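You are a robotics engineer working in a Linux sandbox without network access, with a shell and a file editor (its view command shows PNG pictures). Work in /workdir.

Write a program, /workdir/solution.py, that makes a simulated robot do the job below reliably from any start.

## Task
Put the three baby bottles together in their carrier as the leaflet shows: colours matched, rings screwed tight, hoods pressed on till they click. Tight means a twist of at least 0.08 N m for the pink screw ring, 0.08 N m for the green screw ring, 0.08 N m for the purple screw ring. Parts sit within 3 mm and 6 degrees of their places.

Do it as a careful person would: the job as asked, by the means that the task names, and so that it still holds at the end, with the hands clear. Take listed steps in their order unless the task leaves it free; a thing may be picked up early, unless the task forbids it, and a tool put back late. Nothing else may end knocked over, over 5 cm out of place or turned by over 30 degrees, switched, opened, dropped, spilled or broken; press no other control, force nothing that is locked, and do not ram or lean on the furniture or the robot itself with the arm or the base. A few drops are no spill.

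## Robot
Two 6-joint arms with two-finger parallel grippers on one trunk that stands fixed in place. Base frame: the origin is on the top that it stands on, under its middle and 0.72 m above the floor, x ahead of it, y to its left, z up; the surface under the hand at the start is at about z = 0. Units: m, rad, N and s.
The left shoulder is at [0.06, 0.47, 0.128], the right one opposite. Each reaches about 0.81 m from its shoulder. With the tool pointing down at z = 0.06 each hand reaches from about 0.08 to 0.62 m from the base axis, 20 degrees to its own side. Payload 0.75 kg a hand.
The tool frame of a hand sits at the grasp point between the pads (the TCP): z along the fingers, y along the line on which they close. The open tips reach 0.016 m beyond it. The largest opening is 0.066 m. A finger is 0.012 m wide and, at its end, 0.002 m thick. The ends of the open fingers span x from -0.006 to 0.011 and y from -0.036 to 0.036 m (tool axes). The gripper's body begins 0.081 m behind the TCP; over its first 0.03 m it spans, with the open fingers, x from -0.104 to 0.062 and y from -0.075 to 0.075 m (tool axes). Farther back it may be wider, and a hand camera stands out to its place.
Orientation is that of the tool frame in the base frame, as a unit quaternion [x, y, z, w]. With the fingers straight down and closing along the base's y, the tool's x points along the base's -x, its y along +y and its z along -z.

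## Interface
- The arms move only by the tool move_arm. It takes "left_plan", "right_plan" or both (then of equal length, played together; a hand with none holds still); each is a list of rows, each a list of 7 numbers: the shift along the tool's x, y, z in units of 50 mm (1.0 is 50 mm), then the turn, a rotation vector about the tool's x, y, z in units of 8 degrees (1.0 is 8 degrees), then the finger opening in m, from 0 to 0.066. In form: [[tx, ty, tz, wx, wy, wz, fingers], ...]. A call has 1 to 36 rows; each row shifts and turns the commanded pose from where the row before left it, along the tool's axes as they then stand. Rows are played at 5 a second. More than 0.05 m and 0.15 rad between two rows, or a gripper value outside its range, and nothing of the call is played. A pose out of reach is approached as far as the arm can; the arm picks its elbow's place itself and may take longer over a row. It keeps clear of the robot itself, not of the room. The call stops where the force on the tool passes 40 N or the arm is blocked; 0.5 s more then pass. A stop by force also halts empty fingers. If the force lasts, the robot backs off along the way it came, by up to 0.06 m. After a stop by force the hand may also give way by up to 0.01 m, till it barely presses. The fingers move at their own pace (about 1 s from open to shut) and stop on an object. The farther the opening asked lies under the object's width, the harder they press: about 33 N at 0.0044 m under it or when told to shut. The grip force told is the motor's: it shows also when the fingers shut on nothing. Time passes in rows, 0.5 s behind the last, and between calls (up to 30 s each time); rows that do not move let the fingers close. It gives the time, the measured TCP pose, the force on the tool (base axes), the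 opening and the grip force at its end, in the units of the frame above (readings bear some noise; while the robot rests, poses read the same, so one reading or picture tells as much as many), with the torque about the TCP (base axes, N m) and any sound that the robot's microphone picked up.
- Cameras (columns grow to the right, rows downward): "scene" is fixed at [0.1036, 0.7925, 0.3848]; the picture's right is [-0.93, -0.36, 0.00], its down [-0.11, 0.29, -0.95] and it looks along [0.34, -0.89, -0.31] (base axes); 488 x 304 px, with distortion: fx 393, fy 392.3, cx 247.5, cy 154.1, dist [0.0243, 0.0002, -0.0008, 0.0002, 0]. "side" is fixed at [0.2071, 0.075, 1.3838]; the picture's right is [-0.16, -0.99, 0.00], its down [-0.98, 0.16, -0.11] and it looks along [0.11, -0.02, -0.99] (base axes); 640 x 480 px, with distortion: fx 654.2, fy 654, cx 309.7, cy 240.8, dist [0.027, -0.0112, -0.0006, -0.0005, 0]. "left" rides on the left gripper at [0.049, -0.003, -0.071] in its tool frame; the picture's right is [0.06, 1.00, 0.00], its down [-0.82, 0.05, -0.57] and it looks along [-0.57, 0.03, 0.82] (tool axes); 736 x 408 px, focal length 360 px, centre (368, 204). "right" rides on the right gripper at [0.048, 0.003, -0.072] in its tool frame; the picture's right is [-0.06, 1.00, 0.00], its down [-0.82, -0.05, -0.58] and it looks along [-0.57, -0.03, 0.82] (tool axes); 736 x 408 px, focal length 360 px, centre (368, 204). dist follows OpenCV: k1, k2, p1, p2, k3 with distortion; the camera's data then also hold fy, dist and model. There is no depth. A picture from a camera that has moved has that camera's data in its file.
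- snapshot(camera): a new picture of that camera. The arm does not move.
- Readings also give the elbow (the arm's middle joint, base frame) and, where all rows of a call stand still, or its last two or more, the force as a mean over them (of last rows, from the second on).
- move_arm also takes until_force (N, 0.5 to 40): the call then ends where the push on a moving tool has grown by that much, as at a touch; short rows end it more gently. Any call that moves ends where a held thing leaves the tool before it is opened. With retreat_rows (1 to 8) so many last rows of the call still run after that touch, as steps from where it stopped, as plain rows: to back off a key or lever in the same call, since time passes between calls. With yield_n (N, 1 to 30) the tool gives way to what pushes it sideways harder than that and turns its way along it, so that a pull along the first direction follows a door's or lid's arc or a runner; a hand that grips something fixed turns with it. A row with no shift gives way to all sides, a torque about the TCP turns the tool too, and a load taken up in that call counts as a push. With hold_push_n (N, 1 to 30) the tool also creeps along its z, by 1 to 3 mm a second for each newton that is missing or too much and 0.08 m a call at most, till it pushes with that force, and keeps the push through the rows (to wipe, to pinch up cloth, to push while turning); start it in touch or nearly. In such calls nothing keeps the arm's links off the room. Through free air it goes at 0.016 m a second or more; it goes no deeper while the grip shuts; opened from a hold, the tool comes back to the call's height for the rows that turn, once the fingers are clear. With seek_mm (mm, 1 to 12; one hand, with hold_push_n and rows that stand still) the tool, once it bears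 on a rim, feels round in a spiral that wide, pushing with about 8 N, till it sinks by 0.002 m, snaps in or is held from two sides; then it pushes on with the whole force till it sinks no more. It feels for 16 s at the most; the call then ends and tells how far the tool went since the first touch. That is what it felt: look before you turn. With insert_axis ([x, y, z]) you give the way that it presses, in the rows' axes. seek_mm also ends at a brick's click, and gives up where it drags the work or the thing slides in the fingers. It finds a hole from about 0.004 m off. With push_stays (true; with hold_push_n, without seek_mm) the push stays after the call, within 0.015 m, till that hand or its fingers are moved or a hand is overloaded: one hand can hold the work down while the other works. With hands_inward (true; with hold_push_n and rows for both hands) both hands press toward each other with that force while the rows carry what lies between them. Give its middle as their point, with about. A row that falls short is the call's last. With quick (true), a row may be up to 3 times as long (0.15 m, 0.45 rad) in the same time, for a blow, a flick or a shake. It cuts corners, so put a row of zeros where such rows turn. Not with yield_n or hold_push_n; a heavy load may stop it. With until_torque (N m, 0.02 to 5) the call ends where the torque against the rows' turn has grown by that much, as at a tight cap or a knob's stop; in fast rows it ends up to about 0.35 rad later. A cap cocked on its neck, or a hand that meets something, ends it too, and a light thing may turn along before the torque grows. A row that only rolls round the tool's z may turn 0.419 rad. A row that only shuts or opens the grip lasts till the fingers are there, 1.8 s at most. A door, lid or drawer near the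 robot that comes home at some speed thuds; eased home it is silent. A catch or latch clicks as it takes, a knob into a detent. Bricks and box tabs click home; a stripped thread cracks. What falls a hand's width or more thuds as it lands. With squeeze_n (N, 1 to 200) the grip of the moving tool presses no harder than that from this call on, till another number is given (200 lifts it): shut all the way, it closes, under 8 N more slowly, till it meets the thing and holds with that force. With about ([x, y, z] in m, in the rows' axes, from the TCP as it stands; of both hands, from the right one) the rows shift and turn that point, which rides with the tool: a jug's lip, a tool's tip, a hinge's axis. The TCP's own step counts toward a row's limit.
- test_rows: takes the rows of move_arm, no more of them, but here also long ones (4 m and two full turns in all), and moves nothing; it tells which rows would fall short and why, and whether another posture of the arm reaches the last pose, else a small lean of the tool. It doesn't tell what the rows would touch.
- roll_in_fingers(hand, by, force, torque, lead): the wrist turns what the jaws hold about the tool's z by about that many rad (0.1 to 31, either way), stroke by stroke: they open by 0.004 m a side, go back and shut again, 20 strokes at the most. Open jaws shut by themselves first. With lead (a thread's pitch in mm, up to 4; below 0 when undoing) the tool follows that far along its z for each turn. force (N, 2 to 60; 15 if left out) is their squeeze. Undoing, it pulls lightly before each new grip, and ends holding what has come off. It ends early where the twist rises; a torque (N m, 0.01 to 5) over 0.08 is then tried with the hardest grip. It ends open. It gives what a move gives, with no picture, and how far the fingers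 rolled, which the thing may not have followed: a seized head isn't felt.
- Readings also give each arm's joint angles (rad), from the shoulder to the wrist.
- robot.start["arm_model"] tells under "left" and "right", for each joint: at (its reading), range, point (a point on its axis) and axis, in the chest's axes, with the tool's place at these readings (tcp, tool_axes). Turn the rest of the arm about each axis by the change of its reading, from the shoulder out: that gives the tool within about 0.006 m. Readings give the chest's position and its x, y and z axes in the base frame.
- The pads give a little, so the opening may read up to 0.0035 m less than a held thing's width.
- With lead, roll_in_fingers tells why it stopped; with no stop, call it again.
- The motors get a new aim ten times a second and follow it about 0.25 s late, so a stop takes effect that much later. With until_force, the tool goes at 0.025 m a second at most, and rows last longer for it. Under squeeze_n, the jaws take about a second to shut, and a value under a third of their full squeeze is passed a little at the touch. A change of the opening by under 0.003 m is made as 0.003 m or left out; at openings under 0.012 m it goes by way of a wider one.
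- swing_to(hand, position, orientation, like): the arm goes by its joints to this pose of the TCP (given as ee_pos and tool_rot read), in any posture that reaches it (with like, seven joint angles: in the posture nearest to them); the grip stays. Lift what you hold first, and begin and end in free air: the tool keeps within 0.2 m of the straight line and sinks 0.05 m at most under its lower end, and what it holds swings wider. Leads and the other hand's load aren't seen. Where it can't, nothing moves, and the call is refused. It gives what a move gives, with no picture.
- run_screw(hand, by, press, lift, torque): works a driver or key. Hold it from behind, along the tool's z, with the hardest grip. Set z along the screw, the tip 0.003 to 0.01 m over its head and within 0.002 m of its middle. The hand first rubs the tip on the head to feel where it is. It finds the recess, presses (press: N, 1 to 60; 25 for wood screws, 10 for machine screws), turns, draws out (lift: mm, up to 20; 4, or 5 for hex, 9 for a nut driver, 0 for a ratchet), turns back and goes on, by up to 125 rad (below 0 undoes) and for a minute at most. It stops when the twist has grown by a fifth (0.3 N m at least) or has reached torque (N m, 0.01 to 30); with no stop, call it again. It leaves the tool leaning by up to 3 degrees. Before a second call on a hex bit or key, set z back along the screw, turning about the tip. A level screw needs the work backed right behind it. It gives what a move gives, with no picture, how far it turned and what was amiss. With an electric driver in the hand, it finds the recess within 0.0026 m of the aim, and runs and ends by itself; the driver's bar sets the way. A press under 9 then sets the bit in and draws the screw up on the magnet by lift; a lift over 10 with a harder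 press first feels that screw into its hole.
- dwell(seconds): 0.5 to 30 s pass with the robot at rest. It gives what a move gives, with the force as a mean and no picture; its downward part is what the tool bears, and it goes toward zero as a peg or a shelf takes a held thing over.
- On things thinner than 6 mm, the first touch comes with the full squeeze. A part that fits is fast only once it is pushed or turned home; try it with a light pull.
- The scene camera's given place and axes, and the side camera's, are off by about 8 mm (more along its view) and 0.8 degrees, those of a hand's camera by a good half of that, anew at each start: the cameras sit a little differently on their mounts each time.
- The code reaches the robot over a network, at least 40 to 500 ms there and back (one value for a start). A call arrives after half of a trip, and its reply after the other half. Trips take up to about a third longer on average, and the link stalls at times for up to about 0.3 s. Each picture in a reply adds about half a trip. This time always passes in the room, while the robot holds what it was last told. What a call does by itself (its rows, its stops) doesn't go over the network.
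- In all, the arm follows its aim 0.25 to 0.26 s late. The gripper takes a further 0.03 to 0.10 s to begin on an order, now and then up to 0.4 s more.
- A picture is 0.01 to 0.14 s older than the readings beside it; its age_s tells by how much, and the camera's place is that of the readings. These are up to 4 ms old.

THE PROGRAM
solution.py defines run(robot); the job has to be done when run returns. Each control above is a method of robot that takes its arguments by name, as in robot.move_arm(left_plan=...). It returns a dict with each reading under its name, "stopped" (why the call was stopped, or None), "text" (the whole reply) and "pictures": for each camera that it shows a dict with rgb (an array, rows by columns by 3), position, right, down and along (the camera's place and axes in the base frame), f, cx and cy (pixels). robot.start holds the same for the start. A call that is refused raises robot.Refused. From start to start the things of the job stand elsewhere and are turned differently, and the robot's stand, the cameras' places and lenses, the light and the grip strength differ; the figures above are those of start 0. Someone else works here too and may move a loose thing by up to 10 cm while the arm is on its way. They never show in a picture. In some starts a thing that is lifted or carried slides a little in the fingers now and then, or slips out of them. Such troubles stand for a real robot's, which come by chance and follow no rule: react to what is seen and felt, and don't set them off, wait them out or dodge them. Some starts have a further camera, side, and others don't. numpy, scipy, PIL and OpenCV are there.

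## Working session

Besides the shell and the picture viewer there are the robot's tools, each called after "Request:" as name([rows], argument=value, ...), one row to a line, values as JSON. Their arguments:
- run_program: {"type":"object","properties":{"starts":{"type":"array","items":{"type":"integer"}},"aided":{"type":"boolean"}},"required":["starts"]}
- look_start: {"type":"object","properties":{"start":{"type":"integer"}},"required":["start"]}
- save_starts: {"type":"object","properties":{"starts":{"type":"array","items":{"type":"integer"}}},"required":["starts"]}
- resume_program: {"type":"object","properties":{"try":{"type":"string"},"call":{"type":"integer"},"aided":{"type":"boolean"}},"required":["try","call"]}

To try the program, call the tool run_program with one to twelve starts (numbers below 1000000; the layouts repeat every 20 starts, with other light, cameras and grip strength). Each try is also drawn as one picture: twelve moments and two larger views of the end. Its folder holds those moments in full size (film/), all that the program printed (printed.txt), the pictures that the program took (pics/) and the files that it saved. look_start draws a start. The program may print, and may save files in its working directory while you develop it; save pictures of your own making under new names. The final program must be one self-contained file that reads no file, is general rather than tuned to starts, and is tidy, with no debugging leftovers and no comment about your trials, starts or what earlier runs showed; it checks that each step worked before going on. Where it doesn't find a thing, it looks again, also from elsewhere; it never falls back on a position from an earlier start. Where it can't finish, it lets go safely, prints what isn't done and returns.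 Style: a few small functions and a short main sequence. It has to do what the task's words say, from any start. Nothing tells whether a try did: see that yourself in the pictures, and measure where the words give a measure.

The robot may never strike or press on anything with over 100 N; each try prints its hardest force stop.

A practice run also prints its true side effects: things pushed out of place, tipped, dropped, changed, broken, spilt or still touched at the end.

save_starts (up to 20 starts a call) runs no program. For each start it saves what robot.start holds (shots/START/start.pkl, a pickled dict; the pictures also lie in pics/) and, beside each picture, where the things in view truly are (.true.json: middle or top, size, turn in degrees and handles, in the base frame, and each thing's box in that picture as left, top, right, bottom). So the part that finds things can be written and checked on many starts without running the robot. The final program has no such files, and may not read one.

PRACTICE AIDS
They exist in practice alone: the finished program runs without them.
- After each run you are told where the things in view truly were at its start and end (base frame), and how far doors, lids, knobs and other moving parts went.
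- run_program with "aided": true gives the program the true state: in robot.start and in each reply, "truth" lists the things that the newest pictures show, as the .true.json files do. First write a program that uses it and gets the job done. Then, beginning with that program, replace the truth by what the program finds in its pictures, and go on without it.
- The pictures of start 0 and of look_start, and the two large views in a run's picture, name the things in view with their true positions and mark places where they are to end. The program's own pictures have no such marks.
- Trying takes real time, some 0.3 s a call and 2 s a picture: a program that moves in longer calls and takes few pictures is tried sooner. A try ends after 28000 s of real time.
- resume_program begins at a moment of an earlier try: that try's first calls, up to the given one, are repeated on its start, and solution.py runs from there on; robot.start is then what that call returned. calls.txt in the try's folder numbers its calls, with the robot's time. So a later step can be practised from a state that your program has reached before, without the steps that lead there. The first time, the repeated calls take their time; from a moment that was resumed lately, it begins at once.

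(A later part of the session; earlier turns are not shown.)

```bash
cd /workdir/w; cat src/10_geom.py src/20_vision.py
```

```text
"""Assemble three baby bottles in their carrier: bottles, valves, teats, screw rings, hoods.

The hand cameras do all the seeing. Each arm first calibrates itself on the carrier's sockets and on
its own fingers; after that every part is located by fitting its outline, on the table and in the hand.
Units are metres and radians, except where a name says degrees.
"""
import itertools
from dataclasses import dataclass, replace

import cv2
import numpy as np
from scipy.spatial.transform import Rotation

UP = np.array([0.0, 0.0, 1.0])
COLOURS = ("pink", "green", "purple")
HUES = {"pink": 348, "green": 105, "purple": 265, "blue": 200, "amber": 38}
MAT_TOP = 0.008
SOCKET_FLOOR = 0.016
SOCKET_PITCH = 0.088
WIDE_OPEN = 0.066


class Trouble(Exception):
    """A step did not work; the message says what was seen or felt."""


# ---------------------------------------------------------------- geometry

def unit(v):
    return v / (np.linalg.norm(v, axis=-1, keepdims=True) + 1e-12)


def turn(vector):
    return cv2.Rodrigues(np.asarray(vector, float))[0]


def rotvec(R):
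    return Rotation.from_matrix(R).as_rotvec()


def spin(axis, angle):
    """Rotation about the x (0), y (1) or z (2) axis."""
    return turn(np.eye(3)[axis] * angle)


def angle_between(a, b):
    return np.arctan2(np.linalg.norm(np.cross(a, b)), np.dot(a, b))


def swing(a, b):
    """The smallest rotation that takes direction a to direction b."""
    normal = np.cross(a, b)
    if np.linalg.norm(normal) < 1e-9:
        normal = np.cross(a, [0.6, 0.8, 0.0])
    return turn(unit(normal) * angle_between(a, b))


@dataclass
class Pose:
    p: np.ndarray
    R: np.ndarray

    def __matmul__(self, other):
        return Pose(self.p + self.R @ other.p, self.R @ other.R)

    def inverse(self):
        return Pose(-self.R.T @ self.p, self.R.T)

    def apply(self, points):
        return points @ self.R.T + self.p

    def shifted(self, offset):
        return Pose(self.p + offset, self.R)

    def twist_to(self, other):
        return np.r_[other.p - self.p, rotvec(other.R @ self.R.T)]

    def twisted(self, twist):
        return Pose(self.p + twist[:3], turn(twist[3:]) @ self.R)

    @property
    def axis(self):
        return self.R[:, 2]


def upright(point):
    return Pose(np.array(point, float), np.eye(3))


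class Shape:
    """A turned part, given by its profile: (radius, height) in mm, from the foot up the outside."""

    CELL = 0.00025

    def __init__(self, profile, creases=(), step=0.002):
        self.profile = np.array(profile, float) / 1000
        self.radius, self.height = self.profile.max(0)
        edge = np.diff(self.profile, axis=0)
        normal = unit(edge[:, ::-1] * [1, -1])
        circles, walls = [], []
        for i, (r, h) in enumerate(self.profile[:-1]):
            if i > 0 and r > 0 and edge[i - 1, 0] * edge[i, 1] > edge[i - 1, 1] * edge[i, 0]:
                n = int(2 * np.pi * r / step)
                circles += [(r, h, (k + 0.5) * 2 * np.pi / n, *normal[i - 1], *normal[i], i in creases) for k in range(n)]
            if normal[i, 0] > 0.05:
                n = max(1, round(np.hypot(*edge[i]) / step))
                walls += [(*(self.profile[i] + edge[i] * (k + 0.5) / n), *normal[i], side) for k in range(n) for side in (1, -1)]
        self.circles, self.walls = np.array(circles).T, np.array(walls).T
        section = np.zeros((480, 320), np.uint8)
        corners = np.round((self.profile / self.CELL + [160, 20]) * 16).astype(np.int32)
        cv2.fillPoly(section, [corners], 1, shift=4)
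        section[:, :160] = section[:, 160:][:, ::-1]
        self.section = cv2.erode(section, np.ones((3, 3), np.uint8))[:, 160:] > 0

    def contour(self, eye):
        """Points, tangents and outward normals of the edges seen from eye, and which are outline."""
        rho, azimuth = np.hypot(eye[0], eye[1]) + 1e-9, np.arctan2(eye[1], eye[0])
        r, h, a, nr0, nh0, nr1, nh1, crease = self.circles
        front0 = nr0 * (rho * np.cos(a) - r) + nh0 * (eye[2] - h) > 0
        front1 = nr1 * (rho * np.cos(a) - r) + nh1 * (eye[2] - h) > 0
        outline = front0 != front1
        on_circles = np.array([r, h, a, nr0 + nr1, nh0 + nh1, 0 * r + 1, outline])[:, outline | (front0 & (crease > 0))]
        r, h, nr, nh, side = self.walls
        cosine = (nr * r + nh * (h - eye[2])) / (nr * rho)
        on_walls = np.array([r, h, side * np.arccos(np.clip(cosine, -1, 1)), nr, nh, 0 * r, 0 * r + 1])[:, abs(cosine) < 1]
        r, h, a, nr, nh, round_, outline = np.hstack([on_circles, on_walls])[..., None]
        out = np.hstack([np.cos(a + azimuth), np.sin(a + azimuth), 0 * a])
        tangents = np.where(round_ > 0, np.cross(UP, out), UP * nr - out * nh)
        return out * r + UP * h, tangents, out * nr + UP * nh, outline[:, 0] > 0

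    def hides(self, points, eye):
        """Which points (in the part's frame) the part hides from eye."""
        way = unit(eye - points)
        span = np.hypot(self.radius, self.height / 2)
        to_middle = UP * self.height / 2 - points
        nearest = (to_middle * way).sum(1)
        hidden = (to_middle ** 2).sum(1) - nearest ** 2 < span ** 2
        reach = np.maximum(nearest[hidden] - span, 0.001)[:, None] + np.arange(0, 2 * span, 0.0013)
        path = points[hidden, None] + way[hidden, None] * reach[..., None]
        column = np.minimum(np.hypot(path[..., 0], path[..., 1]) / self.CELL + 0.5, 159).astype(int)
        row = np.clip(path[..., 2] / self.CELL + 20.5, 0, 479).astype(int)
        hidden[hidden] = self.section[row, column].any(1)
        return hidden

    def radius_at(self, height):
        row = self.section[int(np.clip(height, 0.001, self.height - 0.001) / self.CELL) + 20]
        return (np.nonzero(row)[0].max() + 1) * self.CELL


SHAPES = {
    "socket": Shape([(26.6, 0), (31.4, 0), (31.4, 27.8), (27.6, 27.8), (26.5, 25.4), (26.6, 0.1)], (2,), 0.003),
    "bottle": Shape([(0, 0), (23.3, 0), (26, 3), (26, 76.8), (24.5, 83), (21, 87.5), (19.9, 89), (19.55, 104.1), (16.3, 104.1),
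                     (16.3, 88), (0, 88)], (7, 8), 0.0025),
    "valve": Shape([(0, 0), (14.1, 0), (15.9, 2), (15.9, 11.3), (19.1, 11.3), (19.2, 14.4), (7, 14.4), (7, 24), (6, 25.4), (0, 25.4)],
                   (5, 8), 0.0012),
    "teat": Shape([(0, 0), (18.9, 0), (19.2, 3.4), (14.35, 3.4), (14.35, 13.8), (12.5, 19.5), (8.65, 24), (5.2, 29.2), (6, 36.6),
                   (4.05, 41), (0, 41)], (2, 9), 0.0012),
    "ring": Shape([(21, 0), (24.4, 0), (24.9, 15.8), (20.7, 17), (20.8, 22.7), (15, 22.7), (15, 18), (21, 18), (21, 0.1)], (4, 5), 0.0015),
    "hood": Shape([(0, 0), (24.4, 0), (24.4, 27.7), (21.9, 37.9), (14, 44.5), (0, 46.3)], (), 0.001),
}


@dataclass(eq=False)
class Thing:
    kind: str
    colour: str
    pose: Pose  # of the middle of its foot
    hold: Pose = None  # the same in the tool frame, while a hand holds it

    @property
    def shape(self):
        return SHAPES[self.kind]

    @property
    def name(self):
        return f"{self.colour} {self.kind}"

    @property
    def middle(self):
        return self.point(self.shape.height / 2)

    def point(self, height):
        return self.pose.p + self.pose.axis * height


# ---------------------------------------------------------------- pictures

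# The visible outline of a finger in the tool frame; y counts from the pad.
FINGER_OUTLINE = np.array([[17.3, 22.3, -30], [8.18, 2.19, 15.8], [6.61, 0.06, 15.8], [-1.41, -0.05, 15.6], [-19.8, 5.12, -35]]) / 1000


def finger_outline(opening, side):
    return (FINGER_OUTLINE + [0, opening / 2, 0]) * [1, side, 1]


class View:
    """A hand camera's picture, with the joint readings and finger opening that go with it."""

    def __init__(self, picture, arm, joints, opening):
        self.arm, self.joints, self.opening = arm, joints, opening
        self.focal, self.centre = picture["f"], np.array([picture["cx"], picture["cy"]]) - 0.5
        image = cv2.GaussianBlur(picture["rgb"].astype(np.float32), (0, 0), 0.7)
        pixels = image[::4, ::4].reshape(-1, 3)
        pixels = pixels[(pixels.mean(1) > 50) & (pixels.max(1) < 252)]
        chroma, grey = pixels / pixels.mean(1, keepdims=True), np.ones(3)
        for tolerance in (0.2, 0.1, 0.05):
            greyish = abs(chroma - grey).max(1) < tolerance
            grey = np.median(chroma[greyish], 0) if greyish.sum() > 100 else grey
        self.image = (image / grey).astype(np.float32)
        self.size = np.array(image.shape[1::-1])
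        self.tints = {}
        self.call = _N[0]  # dbg
        self.relocate()

    def relocate(self):
        """Take over the arm's present calibration."""
        self.tool = self.arm.tool_at(self.joints)
        self.camera = self.tool @ self.arm.mount()
        self.free = np.ones(self.size[::-1], np.uint8)
        for side in (1, -1):
            outline = finger_outline(self.opening, side)
            root = np.array([[-0.028, side * (self.opening / 2 + 0.007), -0.06], [0.02, side * 0.2, -0.06], [0.021, side * 0.2, -0.03]])
            corners = self.project(self.tool.apply(np.vstack([outline, root])))
            cv2.fillPoly(self.free, [np.round(corners).astype(np.int32)], 0)
        self.free = cv2.erode(self.free, np.ones((7, 7), np.uint8), borderType=cv2.BORDER_CONSTANT, borderValue=0) > 0

    def project(self, points):
        local = (points - self.camera.p) @ self.camera.R
        return local[..., :2] / np.maximum(local[..., 2:], 1e-3) * self.focal + self.centre

    def ray(self, pixel):
        return unit(self.camera.R @ np.r_[(pixel - self.centre) / self.focal, 1])

    def lookup(self, layer, pixels):
        index = np.clip(np.round(pixels), 0, self.size - 1).astype(int)
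        return layer[index[..., 1], index[..., 0]]

    def tint(self, colour):
        """How surely each pixel has this colour, from 0 to 255."""
        if colour not in self.tints:
            hue, saturation, value = cv2.split(cv2.cvtColor(self.image, cv2.COLOR_RGB2HSV))
            vivid = np.clip((saturation * value / (value + 15) - 0.09) / 0.12, 0, 1)
            alike = np.clip((32 - abs((hue - HUES[colour] + 180) % 360 - 180)) / 10, 0, 1)
            self.tints[colour] = (255 * vivid * alike).astype(np.uint8)
        return self.tints[colour]

    def slopes(self, points, normals):
        """How far each point's image moves along its normal when the point moves."""
        local = (points - self.camera.p) @ self.camera.R
        inward = -(normals * local[:, :2]).sum(1) / local[:, 2]
        return np.column_stack([normals, inward]) @ self.camera.R.T * (self.focal / local[:, 2:])

    def visible_contour(self, thing, others=()):
        """The thing's edges that nothing hides: points, pixels, outward normals, outline flags."""
        eye = thing.pose.inverse().apply(self.camera.p)
        local, tangents, normals, outline = thing.shape.contour(eye)
        points = thing.pose.apply(local)
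        pixels = self.project(points)
        keep = self.lookup(self.free, pixels) & (points[:, 2] > -0.01)
        for body in (thing, *others):
            into = body.pose.inverse()
            keep[keep] = ~body.shape.hides(into.apply(points[keep]), into.apply(self.camera.p))
        points, pixels = points[keep], pixels[keep]
        across = unit(self.project(points + 1e-4 * tangents[keep] @ thing.pose.R.T) - pixels)[:, ::-1] * [1, -1]
        outward = self.project(points + 1e-4 * normals[keep] @ thing.pose.R.T) - pixels
        return points, pixels, across * np.sign((across * outward).sum(1))[:, None], outline[keep]


def scan(layer, pixels, normals, offsets):
    """Profiles of an image layer across edges."""
    total = 0
    for along in (-1.5, 0, 1.5):
        spots = (pixels + along * normals[:, ::-1] * [1, -1])[:, None] + normals[:, None] * offsets[:, None]
        spots = spots.astype(np.float32)
        total = total + cv2.remap(layer, spots[..., 0], spots[..., 1], cv2.INTER_LINEAR, borderMode=cv2.BORDER_REPLICATE) / 3
    return total


def strongest(steps, offsets, window):
    """Offset and height of each profile's best peak, favouring those near the middle."""
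    rows = np.arange(len(steps))
    k = np.clip(np.argmax(steps * np.exp(-0.5 * (offsets / window) ** 2), 1), 1, len(offsets) - 2)
    for _ in range(2):
        k = np.clip(k + np.argmax([steps[rows, k - 1], steps[rows, k], steps[rows, k + 1]], 0) - 1, 1, len(offsets) - 2)
    before, peak, after = steps[rows, k - 1], steps[rows, k], steps[rows, k + 1]
    fine = np.clip((before - after) / (2 * np.minimum(before - 2 * peak + after, -1e-6)), -1, 1)
    return offsets[k] + (offsets[1] - offsets[0]) * fine, peak * (peak >= np.maximum(before, after))


def edge_options(view, thing, window, others=()):
    """Where the thing's edges might be, up to window pixels off its contour.

    Gives the contour's points, pixels and normals, and for each a few shifts with their likelihoods.
    """
    points, pixels, normals, _ = view.visible_contour(thing, others)
    if len(points) == 0:
        return points, pixels, normals, np.zeros((0, 4)), np.zeros((0, 4))
    offsets = np.arange(-window - 5, window + 5.1, 0.5)
    profile = scan(view.image, pixels, normals, offsets)
    steps = np.linalg.norm(profile[:, 10:-8] - profile[:, 8:-10], axis=2)
    before, step, after = steps[:, :-2], steps[:, 1:-1], steps[:, 2:]
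    shifts = offsets[10:-10] + 0.25 * (before - after) / np.minimum(before - 2 * step + after, -1e-6)
    tint = scan(view.tint(thing.colour), pixels, normals, offsets) / 255
    inside, outside = np.maximum(tint[:, :-20], tint[:, 6:-14]), tint[:, 14:-6]
    likely = ((step >= before) & (step > after)) * step ** 2 / (step ** 2 + 25) * (0.15 + 0.85 * inside) * (1 - 0.4 * outside)
    likely *= view.lookup(view.free, pixels[:, None] + normals[:, None] * offsets[10:-10, None])
    best = np.argsort(-likely, axis=1)[:, :4]
    return points, pixels, normals, np.take_along_axis(shifts, best, 1).clip(-99, 99), np.take_along_axis(likely, best, 1)


def find_edges(view, thing, others=()):
    """Pair the contour of a well fitted thing with the picture's edges: points, pixels and normals."""
    points, pixels, normals, shifts, likely = edge_options(view, thing, 2, others)
    likely = likely * np.exp(-shifts ** 2 / 4)
    shift, found = np.take_along_axis(shifts, likely.argmax(1)[:, None], 1), likely.max(1) > 0.15
    return points[found], (pixels + normals * shift)[found], normals[found]


def misfit(view, points, pixels, normals):
    return ((view.project(points) - pixels) * normals).sum(1)


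def robust_step(errors, jacobian, scale, drift, spread):
    """One Gauss-Newton step that discounts outliers and holds drift (from a prior) within its spread."""
    weighted = jacobian.T / (scale ** 2 + errors ** 2) / 4
    return -np.linalg.solve(weighted @ jacobian + np.diag(spread ** -2.0), weighted @ errors + drift / spread ** 2)


def best_twist(shifts, likely, jacobian, drift, spread, window, tries):
    """The small motion that lays a contour onto the most edges, climbed to from random guesses: (score, twist).

    Straying costs a little, so that a thing is taken to be where it was expected unless the edges say otherwise.
    """
    random, usual = np.random.default_rng(0), spread / 5
    twists = random.normal(size=(tries, 6)) * spread
    reach = np.r_[0, random.uniform(0, 0.6 * window, tries - 1)]
    twists *= np.minimum(reach / np.sqrt(((twists @ jacobian.T) ** 2).mean(1)), 2)[:, None]
    products = jacobian[:, :, None] * jacobian[:, None]
    for decay in (0.6, 0.4, 0.3, 0.2, 0.1, 0.05, 0, 0):
        scale = (1 + reach * decay)[:, None, None].astype(np.float32)
        misses = (shifts - (twists @ jacobian.T)[..., None]).astype(np.float32)
        pull = likely / (scale + misses ** 2 / scale) ** 2
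        stiffness = 3 / ((usual + decay * spread) ** 2 + (twists + drift) ** 2)
        normal = np.tensordot(pull.sum(2), products, 1) + stiffness[:, None] * np.eye(6)
        twists += np.linalg.solve(normal, ((pull * misses).sum(2) @ jacobian - (twists + drift) * stiffness)[..., None])[..., 0]
    misses = shifts - (twists @ jacobian.T)[..., None]
    scores = (likely * np.exp(-misses ** 2 / 1.5)).max(2).sum(1) - 2 * np.log1p(((twists + drift) / usual) ** 2).sum(1)
    return scores.max(), twists[scores.argmax()]


def fit(views, things, others, spread, window, restarts=0, pivot=None):
    """Move things, as one rigid group, onto their edges in the views.

    spread is how far they may be off, along and about the pivot's axes; window is how far, in pixels, edges are sought.
    """
    first, spread = pivot or upright(np.mean([thing.middle for thing in things], 0)), np.array(spread)
    members = [first.inverse() @ thing.pose for thing in things]

    def move_to(group):
        for thing, member in zip(things, members):
            thing.pose = group @ member

    def twisted(group, twist):
        return group.twisted((twist.reshape(2, 3) @ first.R.T).ravel())

    def improved(group, size, tries):
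        move_to(group)
        pieces = []
        for view, thing in itertools.product(views, things):
            points, _, normals, *options = edge_options(view, thing, round(size), [*others, *(t for t in things if t is not thing)])
            slopes = view.slopes(points, normals)
            pieces.append((*options, np.hstack([slopes @ first.R, np.cross(points - group.p, slopes) @ first.R])))
        edges = [np.vstack(part) for part in zip(*pieces)]
        if len(edges[0]) < 10:
            return -np.inf, group
        drift = (first.twist_to(group).reshape(2, 3) @ first.R).ravel()
        score, twist = best_twist(*[part[::1 + len(part) * tries // 30000] for part in edges], drift, spread, size, tries)
        return score, twisted(group, twist)

    results = []
    for guess in [np.zeros(6), *np.random.default_rng(0).normal(size=(restarts, 6)) * spread]:
        group = twisted(first, guess)
        for size, tries in ((window, 60), (window / 2, 20), (3, 6), (2, 1)):
            score, group = improved(group, size, tries)
        results.append((score, group))
    move_to(max(results, key=lambda result: result[0])[1])


def agreement(views, thing, others=(), tolerance=1.2):
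    """The share of the thing's visible outline that has its colour inside and an edge at the right place."""
    good = tried = 0
    for view in views:
        _, pixels, normals, outline = view.visible_contour(thing, others)
        pixels, normals = pixels[outline], normals[outline]
        if len(pixels) < 10:
            continue
        offsets = np.arange(-4, 4.1, 0.5)
        profile = scan(view.image, pixels, normals, offsets)
        shift, height = strongest(np.linalg.norm(profile[:, 2:] - profile[:, :-2], axis=2), offsets[1:-1], 2)
        coloured = scan(view.tint(thing.colour), pixels, normals, np.array([-6, -4, -2.5])).max(1) > 100
        good += (coloured & (height > 4) & (abs(shift) < tolerance)).sum()
        tried += len(pixels)
    return good / (tried + 10)


def template_scores(views, kind, colour, places):
    """For upright things at many places: how well the colour ends at their outline, over all views."""
    shape = SHAPES[kind]
    heights = np.linspace(0.15, 0.85, 3) * shape.height
    total, count = np.zeros(len(places)), np.zeros(len(places))
    for view in views:
        away = unit((places - view.camera.p) * [1, 1, 0])
        aside = np.cross(UP, away)
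        pairs = [(UP * h + side * aside * shape.radius_at(h), side * aside) for h in heights for side in (1, -1)]
        sight = unit(places - view.camera.p)
        over = np.cross(sight, aside)
        for side in (1, -1):
            extent = shape.profile @ np.array([abs((over * away).sum(1)), side * over[:, 2]])
            pairs += [(side * over * extent.max(0)[:, None], side * over)] * 2
        for rim, outward in pairs:
            inner, outer = view.project(places + rim - 0.004 * outward), view.project(places + rim + 0.005 * outward)
            seen = view.lookup(view.free, inner) & view.lookup(view.free, outer)
            total += seen * (view.lookup(view.tint(colour), inner) / 255) * (1 - view.lookup(view.tint(colour), outer) / 255)
            count += seen
    return total / (count + 4)


def best_places(places, scores, count, apart=0.02):
    """The highest local peaks of a score map."""
    scores, peaks = scores.copy(), []
    while len(peaks) < count and len(scores) and scores.max() > 0.2:
        peaks.append(places[scores.argmax()])
        scores[np.linalg.norm(places - peaks[-1], axis=1) < apart] = 0
    return peaks


def coloured_places(views, kind, colour):
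    """The places on the table where a thing of this kind would stand in a patch of its colour."""
    x, y = np.meshgrid(np.arange(0.0, 0.64, 0.004), np.arange(-0.62, 0.62, 0.004))
    places = np.column_stack([x.ravel(), y.ravel(), np.full(x.size, MAT_TOP * 0.75)])
    votes, seen = np.zeros(len(places)), np.zeros(len(places))
    for view in views:
        pixels = view.project(places + UP * SHAPES[kind].height / 2)
        free = view.lookup(view.free, pixels)
        votes += free & (view.lookup(cv2.dilate(view.tint(colour), np.ones((31, 31), np.uint8)), pixels) > 128)
        seen += free
    return places[votes > 0.5 * seen]


def facing(views, thing, most=4):
    """The views that show the most of a thing."""
    amounts = [len(view.visible_contour(thing)[0]) / np.linalg.norm(view.camera.p - thing.middle) for view in views]
    return [views[k] for k in np.argsort(amounts)[::-1][:most] if amounts[k] > 0]


def search(views, kind, colour, count, others):
    """Candidates for things of one kind and colour that stand on the table: (agreement, thing), best first."""
    places = coloured_places(views, kind, colour)
    for other in others:
        places = places[np.linalg.norm((places - other.middle)[:, :2], axis=1) > other.shape.radius + 0.008]
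    found = []
    for place in best_places(places, template_scores(views, kind, colour, places), count + 2):
        thing = Thing(kind, colour, upright(place))
        best = facing(views, thing)
        if best:
            fit(best, [thing], others, (0.01, 0.01, 0.004, 0.25, 0.25, 0.01), 10)
            found.append((agreement(best, thing, others, 1.6), thing))
    return sorted(found, key=lambda candidate: -candidate[0])
```

```bash
cd /workdir/w; cat src/30_arm.py src/40_calib.py
```

```text
# ---------------------------------------------------------------- arms

UPPER_ARM, FOREARM, HAND = np.array([0.05955, 0, 0.3]), 0.3, 0.1997
FINGERS_DOWN = np.diag([-1.0, 1, -1])
JOINT_LOW = np.array([-3.0, -1.75, 0.27, -2.2, 0.2, -2.95])
JOINT_HIGH = np.array([3.0, 1.19, 2.95, 2.2, 2.15, 2.95])
STIFFNESS = np.array([43, 265, 227, 78, 37, 10.4])
# Calibration: joint offsets (6), shift (3) and tilt (2) of the arm's foot, shift (3) and turn (3) of its camera.
CALIBRATION_SPREAD = np.r_[0.015, 0.01, 0.01, 0.04, 0.04, 0.03, 0.006, 0.006, 0.003, 0.006, 0.006, [0.006] * 3, [0.01] * 3]


def picture_axes(picture):
    return Rotation.from_matrix(np.column_stack([picture["right"], picture["down"], picture["along"]])).as_matrix()


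class Arm:
    """One arm: its kinematics, what its readings mean in truth, and its motion against joint friction."""

    def __init__(self, robot, side):
        self.robot, self.side = robot, side
        self.mirror = np.array([-1, 1, 1, -1, 1, -1]) if side == "left" else np.ones(6)
        self.shoulder = np.add(robot.start["chest position"], robot.start["arm_model"][side]["point"][1])
        self.calibration = np.zeros(len(CALIBRATION_SPREAD))
        self.lags = np.array([[-6.5, -33, -14, -2, -4, -3], [5, -8, -3, 1, 0, 3]]) / 1000
        self.grip, self.held = WIDE_OPEN, None
        self.read(robot.start)
        self.aim = self.joints.copy()
        self.aim_known = False
        picture = robot.start["pictures"][side]
        model = self.nominal(np.delete(robot.start["arm_model"][side]["at"], 2) * self.mirror)
        self.given_mount = model.inverse() @ Pose(np.array(picture["position"]), picture_axes(picture))

    def nominal(self, q):
        R = spin(2, q[0]) @ spin(1, q[1])
        p = self.shoulder + R @ UPPER_ARM
        R = R @ spin(1, q[2] - np.pi / 2)
        p = p + R[:, 0] * FOREARM
        R = R @ spin(0, q[3]) @ spin(1, q[4]) @ spin(0, q[5]) @ spin(1, np.pi / 2)
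        return Pose(p + R[:, 2] * HAND, R)

    def foot(self, calibration):
        tilt = turn([*calibration[9:11], 0])
        return Pose(self.shoulder + calibration[6:9] - tilt @ self.shoulder, tilt)

    def tool_at(self, q, calibration=None):
        """Where the tool truly is at these joint readings."""
        calibration = self.calibration if calibration is None else calibration
        return self.foot(calibration) @ self.nominal(q + calibration[:6])

    def mount(self, calibration=None):
        return self.given_mount.twisted((self.calibration if calibration is None else calibration)[11:])

    @property
    def tool(self):
        return self.tool_at(self.joints)

    def solve(self, tool):
        """The joint readings that truly put the tool there, or None where that is out of reach."""
        pose = self.foot(self.calibration).inverse() @ tool
        wrist, upper = pose.p - HAND * pose.axis - self.shoulder, np.linalg.norm(UPPER_ARM)
        cosine = (wrist @ wrist - upper ** 2 - FOREARM ** 2) / (2 * upper * FOREARM)
        if abs(cosine) >= 1:
            return None
        bend, kink = np.arccos(cosine), np.arctan2(UPPER_ARM[0], UPPER_ARM[2])
        waist = np.arctan2(wrist[1], wrist[0])
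        lift = np.arctan2(np.hypot(*wrist[:2]), wrist[2]) - np.arctan2(FOREARM * np.sin(bend), upper + FOREARM * cosine) - kink
        rest = (spin(2, waist) @ spin(1, lift + bend + kink - np.pi / 2)).T @ pose.R @ spin(1, -np.pi / 2)
        wrist_angles = np.arctan2(rest[1, 0], -rest[2, 0]), np.arccos(np.clip(rest[0, 0], -1, 1)), np.arctan2(rest[0, 1], rest[0, 2])
        q = np.r_[waist, lift, bend + kink, wrist_angles] - self.calibration[:6]
        return q if np.all((q > JOINT_LOW) & (q < JOINT_HIGH)) else None

    def attitude(self, point, tilt=0, roll=0, lean=0):
        """Fingers down over point, then tilted away from the shoulder, leant sideways and rolled (degrees)."""
        heading = np.arctan2(*(point - self.shoulder)[1::-1])
        tilt, roll, lean = np.radians([tilt, roll, lean])
        return spin(2, heading) @ spin(1, -tilt) @ spin(0, lean) @ FINGERS_DOWN @ spin(2, roll)

    def jacobian(self, q):
        here = self.nominal(q)
        return np.column_stack([here.twist_to(self.nominal(q + 1e-5 * step)) / 1e-5 for step in np.eye(6)])

    def read(self, reply):
        """Take in a reply; the rounded joint angles are sharpened with the finer position reading."""
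        self.reply = reply
        q = np.delete(reply[f"{self.side}_joint angles"], 2) * self.mirror
        jacobian = self.jacobian(q)[:3]
        gap = reply[f"{self.side}_ee_pos"] - self.nominal(q).p
        self.joints = q + jacobian.T @ np.linalg.solve(jacobian @ jacobian.T + 0.01 * np.eye(3), gap)
        self.opening = reply[f"{self.side}_opening"]

    def look(self):
        picture = self.robot.snapshot(camera=self.side)["pictures"][self.side]
        here, jacobian = self.nominal(self.joints), self.jacobian(self.joints)
        gap = here.twist_to(Pose(here.p, picture_axes(picture) @ self.given_mount.R.T))
        joints = self.joints + jacobian.T @ np.linalg.solve(jacobian @ jacobian.T + 0.01 * np.eye(6), gap)
        return View(picture, self, joints, self.opening)

    def span(self, a, b):
        """The size of the move between two joint poses, with turns counted as lengths."""
        twist = self.nominal(a).twist_to(self.nominal(b))
        return max(np.linalg.norm(twist[:3]), np.linalg.norm(twist[3:]) / 3.5, abs(b - a).max() / 4)

    def play(self, aims, **options):
        """Command these joint aims, one a row. Returns the last reply."""
        poses = [self.nominal(self.aim)]
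        for a, b in zip([self.aim, *aims], aims):
            count = int(self.span(a, b) / 0.04) + 1
            poses += [self.nominal(a + (b - a) * (k + 1) / count) for k in range(count)]
        steps = [a.inverse() @ b for a, b in zip(poses, poses[1:])]
        rows = [[*map(float, np.r_[step.p / 0.05, np.degrees(rotvec(step.R)) / 8, self.grip])] for step in steps]
        for first in range(0, len(rows), 36):
            self.read(self.robot.move_arm(**{f"{self.side}_plan": rows[first:first + 36]}, **options))
            if self.reply["stopped"] or "out of reach" in self.reply["text"]:
                self.aim, self.aim_known = self.joints.copy(), False
                return self.reply
        self.aim = np.array(aims[-1])
        return self.reply

    def take_aim(self):
        """Give the arm an absolute aim where it stands, so that relative rows have a known start."""
        self.aim = self.joints + self.lags.mean(0) * self.lag_scale(self.joints)
        pose, like = self.nominal(self.aim), np.insert(self.aim * self.mirror, 2, 0)
        self.read(self.robot.swing_to(hand=self.side, position=pose.p.tolist(), like=like.tolist(),
                                      orientation=Rotation.from_matrix(pose.R).as_quat().tolist()))
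        self.aim_known = True

    def lag_scale(self, q):
        """The shoulder's sag and friction grow with the arm's reach."""
        pose = self.nominal(q)
        return np.r_[1, 0.2 + 1.6 * np.linalg.norm((pose.p - HAND * pose.axis / 2 - self.shoulder)[:2]), 1, 1, 1, 1]

    def follow(self, path, pace=0.03, **options):
        """Run through joint waypoints, about pace metres a row, leading each joint by its known lag."""
        if not self.aim_known:
            self.take_aim()
        goals = []
        for a, b in zip([self.joints, *path], path):
            rows = int(self.span(a, b) / pace) + 1
            goals += [a + (b - a) * (k + 1) / rows for k in range(rows)]
        lead, aims, turned, way = (self.aim - self.joints) / self.lag_scale(self.joints), [], self.joints, np.zeros(6)
        for goal in goals:
            moved = abs(goal - turned) > 0.0015
            way, turned = np.where(moved, np.sign(goal - turned), way), np.where(moved, goal, turned)
            lead = np.where(way > 0, self.lags[1], np.where(way < 0, self.lags[0], lead))
            aims.append(goal + lead * self.lag_scale(goal))
        self.play(aims + aims[-1:], **options)
        return way

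    def glide(self, path, pace=0.03):
        """Follow a path through free air, and learn the joints' lags from where it ends."""
        way = self.follow(path, pace)
        if self.reply["stopped"]:
            raise Trouble(f"the {self.side} arm was stopped: {self.reply['stopped']}")
        if self.aim_known and self.joints[2] > 0.55:
            surprise = np.clip((path[-1] - self.joints) / self.lag_scale(self.joints), -0.008, 0.008)
            self.lags += 0.3 * surprise * [way < 0, way > 0]

    def line(self, tool, step=0.012):
        """Joint waypoints of a straight move of the tool."""
        here = self.tool
        twist = here.twist_to(tool)
        count = int(max(np.linalg.norm(twist[:3]), np.linalg.norm(twist[3:]) / 5) / step) + 1
        path = [self.solve(here.twisted(twist * (k + 1) / count)) for k in range(count)]
        if path[-1] is None:
            raise Trouble(f"the {self.side} hand cannot reach {np.round(tool.p, 3)}")
        return [q for q in path if q is not None]

    def trim(self, local, point, tolerance=0.0006, tries=6):
        """Bring a point that rides with the tool right over or under point, mostly with the light wrist joints."""
        for _ in range(tries):
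            tool = self.tool
            error = (point - tool.apply(local))[:2]
            if np.linalg.norm(error) < tolerance:
                break
            jacobian = self.jacobian(self.joints)
            jacobian = (jacobian[:3] + np.cross(jacobian[3:].T, tool.R @ local).T)[:2, 3:5]
            self.play([self.aim + np.r_[0, 0, 0, np.linalg.lstsq(jacobian, 0.8 * error, rcond=0.2)[0], 0]])

    def push(self, force, rows=6):
        """Bear down with about this force, by leading the soft joints."""
        lead = self.jacobian(self.joints)[2] * -force / STIFFNESS
        start = self.aim
        self.play([start + lead * (k + 1) / rows for k in range(rows)] + [start + lead] * 2)

    def relax(self):
        """Stop pushing, and stay put."""
        rest = self.joints + self.lags.mean(0) * self.lag_scale(self.joints)
        if self.aim_known:
            self.play([self.aim + (rest - self.aim) * part for part in (1 / 3, 2 / 3, 1)])
        else:
            self.take_aim()

    def set_grip(self, opening, squeeze=200):
        self.grip = opening
        self.play([self.aim] * 3, squeeze_n=squeeze)


# ---------------------------------------------------------------- calibration and survey

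# Looks at the carrier: distance (m), then tilt, roll and lean of the tool (degrees).
CALIBRATION_LOOKS = [(0.36, 0, -60, 0), (0.27, 25, -80, 15), (0.22, 20, -30, -18), (0.3, 42, 0, 0), (0.2, 10, 10, 15),
                     (0.33, 20, 40, 25), (0.25, 15, 80, -10), (0.34, -5, 30, -22), (0.26, -5, -20, 5)]


def viewpoint(arm, point, distance, tilt=0, roll=0, lean=0, off_axis=16):
    """Joints that put point in the picture's middle column, off_axis degrees from the line of the fingers."""
    sight = np.array([-np.sin(np.radians(off_axis)), 0, np.cos(np.radians(off_axis))])
    for extra in (0, 5, -8, 10, -16, 15, 20, 25, 30, 35, 40):
        R = arm.attitude(point, tilt + extra, roll, lean)
        q = arm.solve(Pose(point - R @ (sight * distance + arm.mount().p), R))
        if q is not None:
            return q
    return None


def carrier_sockets(place):
    """The sockets of a carrier at (x, y, heading)."""
    along = np.array([-np.sin(place[2]), np.cos(place[2]), 0])
    return [Thing("socket", colour, upright(np.r_[place[:2], SOCKET_FLOOR] + along * SOCKET_PITCH * k))
            for colour, k in zip(COLOURS, (1, 0, -1))]


def rim_map(view, colour, places):
    """For a socket at each place: the share of its rim in view that has its colour, less that of its surroundings."""
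    angles = np.linspace(0, 2 * np.pi, 12, endpoint=False)
    circle = np.column_stack([np.cos(angles), np.sin(angles), 0 * angles])
    rims = view.project(places[:, None] + 0.028 * circle + UP * 0.026)
    around = view.project(places[:, None] + 0.047 * circle + UP * 0.018)
    seen = view.lookup(view.free, rims)
    tint = view.tint(colour)
    return (seen * view.lookup(tint, rims)).sum(1) / 255 / (seen.sum(1) + 3) - view.lookup(tint, around).mean(1) / 255


def find_carrier(view):
    """Where one picture shows three sockets in a row: (score, (x, y, heading))."""
    step = 0.004
    x, y = np.meshgrid(np.arange(0.1, 0.62, step), np.arange(-0.45, 0.45, step), indexing="ij")
    places = np.column_stack([x.ravel(), y.ravel(), np.full(x.size, SOCKET_FLOOR)])
    pink, green, purple = (cv2.dilate(rim_map(view, colour, places).reshape(x.shape), np.ones((3, 3))) for colour in COLOURS)
    best = (-1, None)
    for heading in np.radians(np.arange(0, 360, 4)):
        shift = np.round(np.array([-np.sin(heading), np.cos(heading)]) * SOCKET_PITCH / step).astype(int)
        maps = np.array([np.roll(pink, -shift, (0, 1)), green, np.roll(purple, shift, (0, 1))])
        scores = cv2.GaussianBlur((maps.mean(0) + maps.min(0)) / 2, (0, 0), 1)
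        if scores.max() > best[0]:
            best = (scores.max(), np.array([*places[scores.argmax(), :2], heading]))
    return best


def finger_edges(views):
    """The fingers' edges in the tool frame, paired with those in the pictures' common foreground."""
    view = views[0]
    backdrop = np.log(np.percentile([v.image.mean(2) for v in views], 80, axis=0) + 5).astype(np.float32)
    pieces = [(k, t) for k, count in ((0, 20), (2, 8), (3, 30)) for t in np.linspace(0.1, 0.9, count)]
    local, ahead = (np.array([outline[k] + (outline[k + 1] - outline[k]) * (t + lead)
                              for outline in (finger_outline(view.opening, side) for side in (1, -1)) for k, t in pieces])
                    for lead in (0, 0.01))
    first = view.camera
    for window in (45, 30, 15, 6, 3, 2):
        points = view.tool.apply(local)
        pixels = view.project(points)
        normals = unit(view.project(view.tool.apply(ahead)) - pixels)[:, ::-1] * [1, -1] * -np.sign(local[:, 1:2])
        offsets = np.arange(-window - 2, window + 2.1, 0.5)
        profile = scan(backdrop, pixels, normals, offsets)
        shift, height = strongest(np.maximum(profile[:, 2:] - profile[:, :-2], 0), offsets[1:-1], window)
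        pixels = pixels + normals * shift[:, None]
        keep = (height > 0.08) & np.all((pixels > 3) & (pixels < view.size - 4), 1)
        for scale in (window, window / 2, window / 4):
            slopes = -view.slopes(points[keep], normals[keep])
            jacobian = np.hstack([slopes, np.cross(points[keep] - view.camera.p, slopes)])
            errors = misfit(view, points[keep], pixels[keep], normals[keep])
            view.camera = view.camera.twisted(robust_step(errors, jacobian, scale, first.twist_to(view.camera), CALIBRATION_SPREAD[11:]))
    view.arm.calibration[11:] = view.arm.given_mount.twist_to(view.tool.inverse() @ view.camera)
    for other in views:
        other.relocate()
    return view, local[keep], pixels[keep], normals[keep]


def socket_edges(view, place):
    """The sockets' edges in the carrier's frame, paired with those in one picture; None if they are not seen."""
    sockets = carrier_sockets(place)
    x, y = np.meshgrid(*[np.arange(-0.07, 0.071, 0.003)] * 2)
    shifts = np.column_stack([x.ravel(), y.ravel(), 0 * x.ravel()])
    shift = shifts[np.argmax(sum(rim_map(view, s.colour, s.pose.p + shifts) for s in sockets))]
    for socket in sockets:
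        socket.pose = socket.pose.shifted(shift)
    fit([view], sockets, (), (0.015, 0.015, 0.015, 0.1, 0.1, 0.1), 16, 2)
    if sorted(agreement([view], socket, sockets) for socket in sockets)[1] < 0.5:
        return None
    carrier = sockets[1].pose @ Pose(np.zeros(3), spin(2, place[2]))
    points, pixels, normals = (np.vstack(part) for part in list(zip(*[find_edges(view, s, sockets) for s in sockets])))
    return view, carrier.inverse().apply(points), pixels, normals


def calibrate(arms, place, on_sockets, on_fingers):
    """Adjust both arms' calibrations and the carrier's place so that all paired edges agree."""
    size = len(CALIBRATION_SPREAD)
    spread = np.r_[CALIBRATION_SPREAD, CALIBRATION_SPREAD, 1, 1, 1]
    state = np.r_[arms[0].calibration, arms[1].calibration, place]

    def seen_from_camera(view, on_hand, state):
        calibration = state[arms.index(view.arm) * size:][:size]
        if on_hand:
            return view.arm.mount(calibration).inverse()
        carrier = Pose(np.r_[state[-3:-1], SOCKET_FLOOR], spin(2, state[-1]))
        return (view.arm.tool_at(view.joints, calibration) @ view.arm.mount(calibration)).inverse() @ carrier

    def errors_at(state, match, on_hand):
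        view, local, pixels, normals = match
        points = seen_from_camera(view, on_hand, state).apply(local)
        return ((points[:, :2] / points[:, 2:] * view.focal + view.centre - pixels) * normals).sum(1)

    matches = [(match, False) for match in on_sockets] + [(match, True) for match in on_fingers]
    for scale in (20, 6, 2, 1, 0.5, 0.5):
        errors = np.concatenate([errors_at(state, *match) for match in matches])
        jacobian = np.column_stack([np.concatenate([errors_at(state + 1e-6 * step, *match) for match in matches]) - errors
                                    for step in np.eye(len(state))]) / 1e-6
        state = state + robust_step(errors, jacobian, scale, np.r_[state[:-3], 0, 0, 0], spread)
    arms[0].calibration, arms[1].calibration = state[:size], state[size:2 * size]
    return state[-3:], np.median(abs(errors))
```

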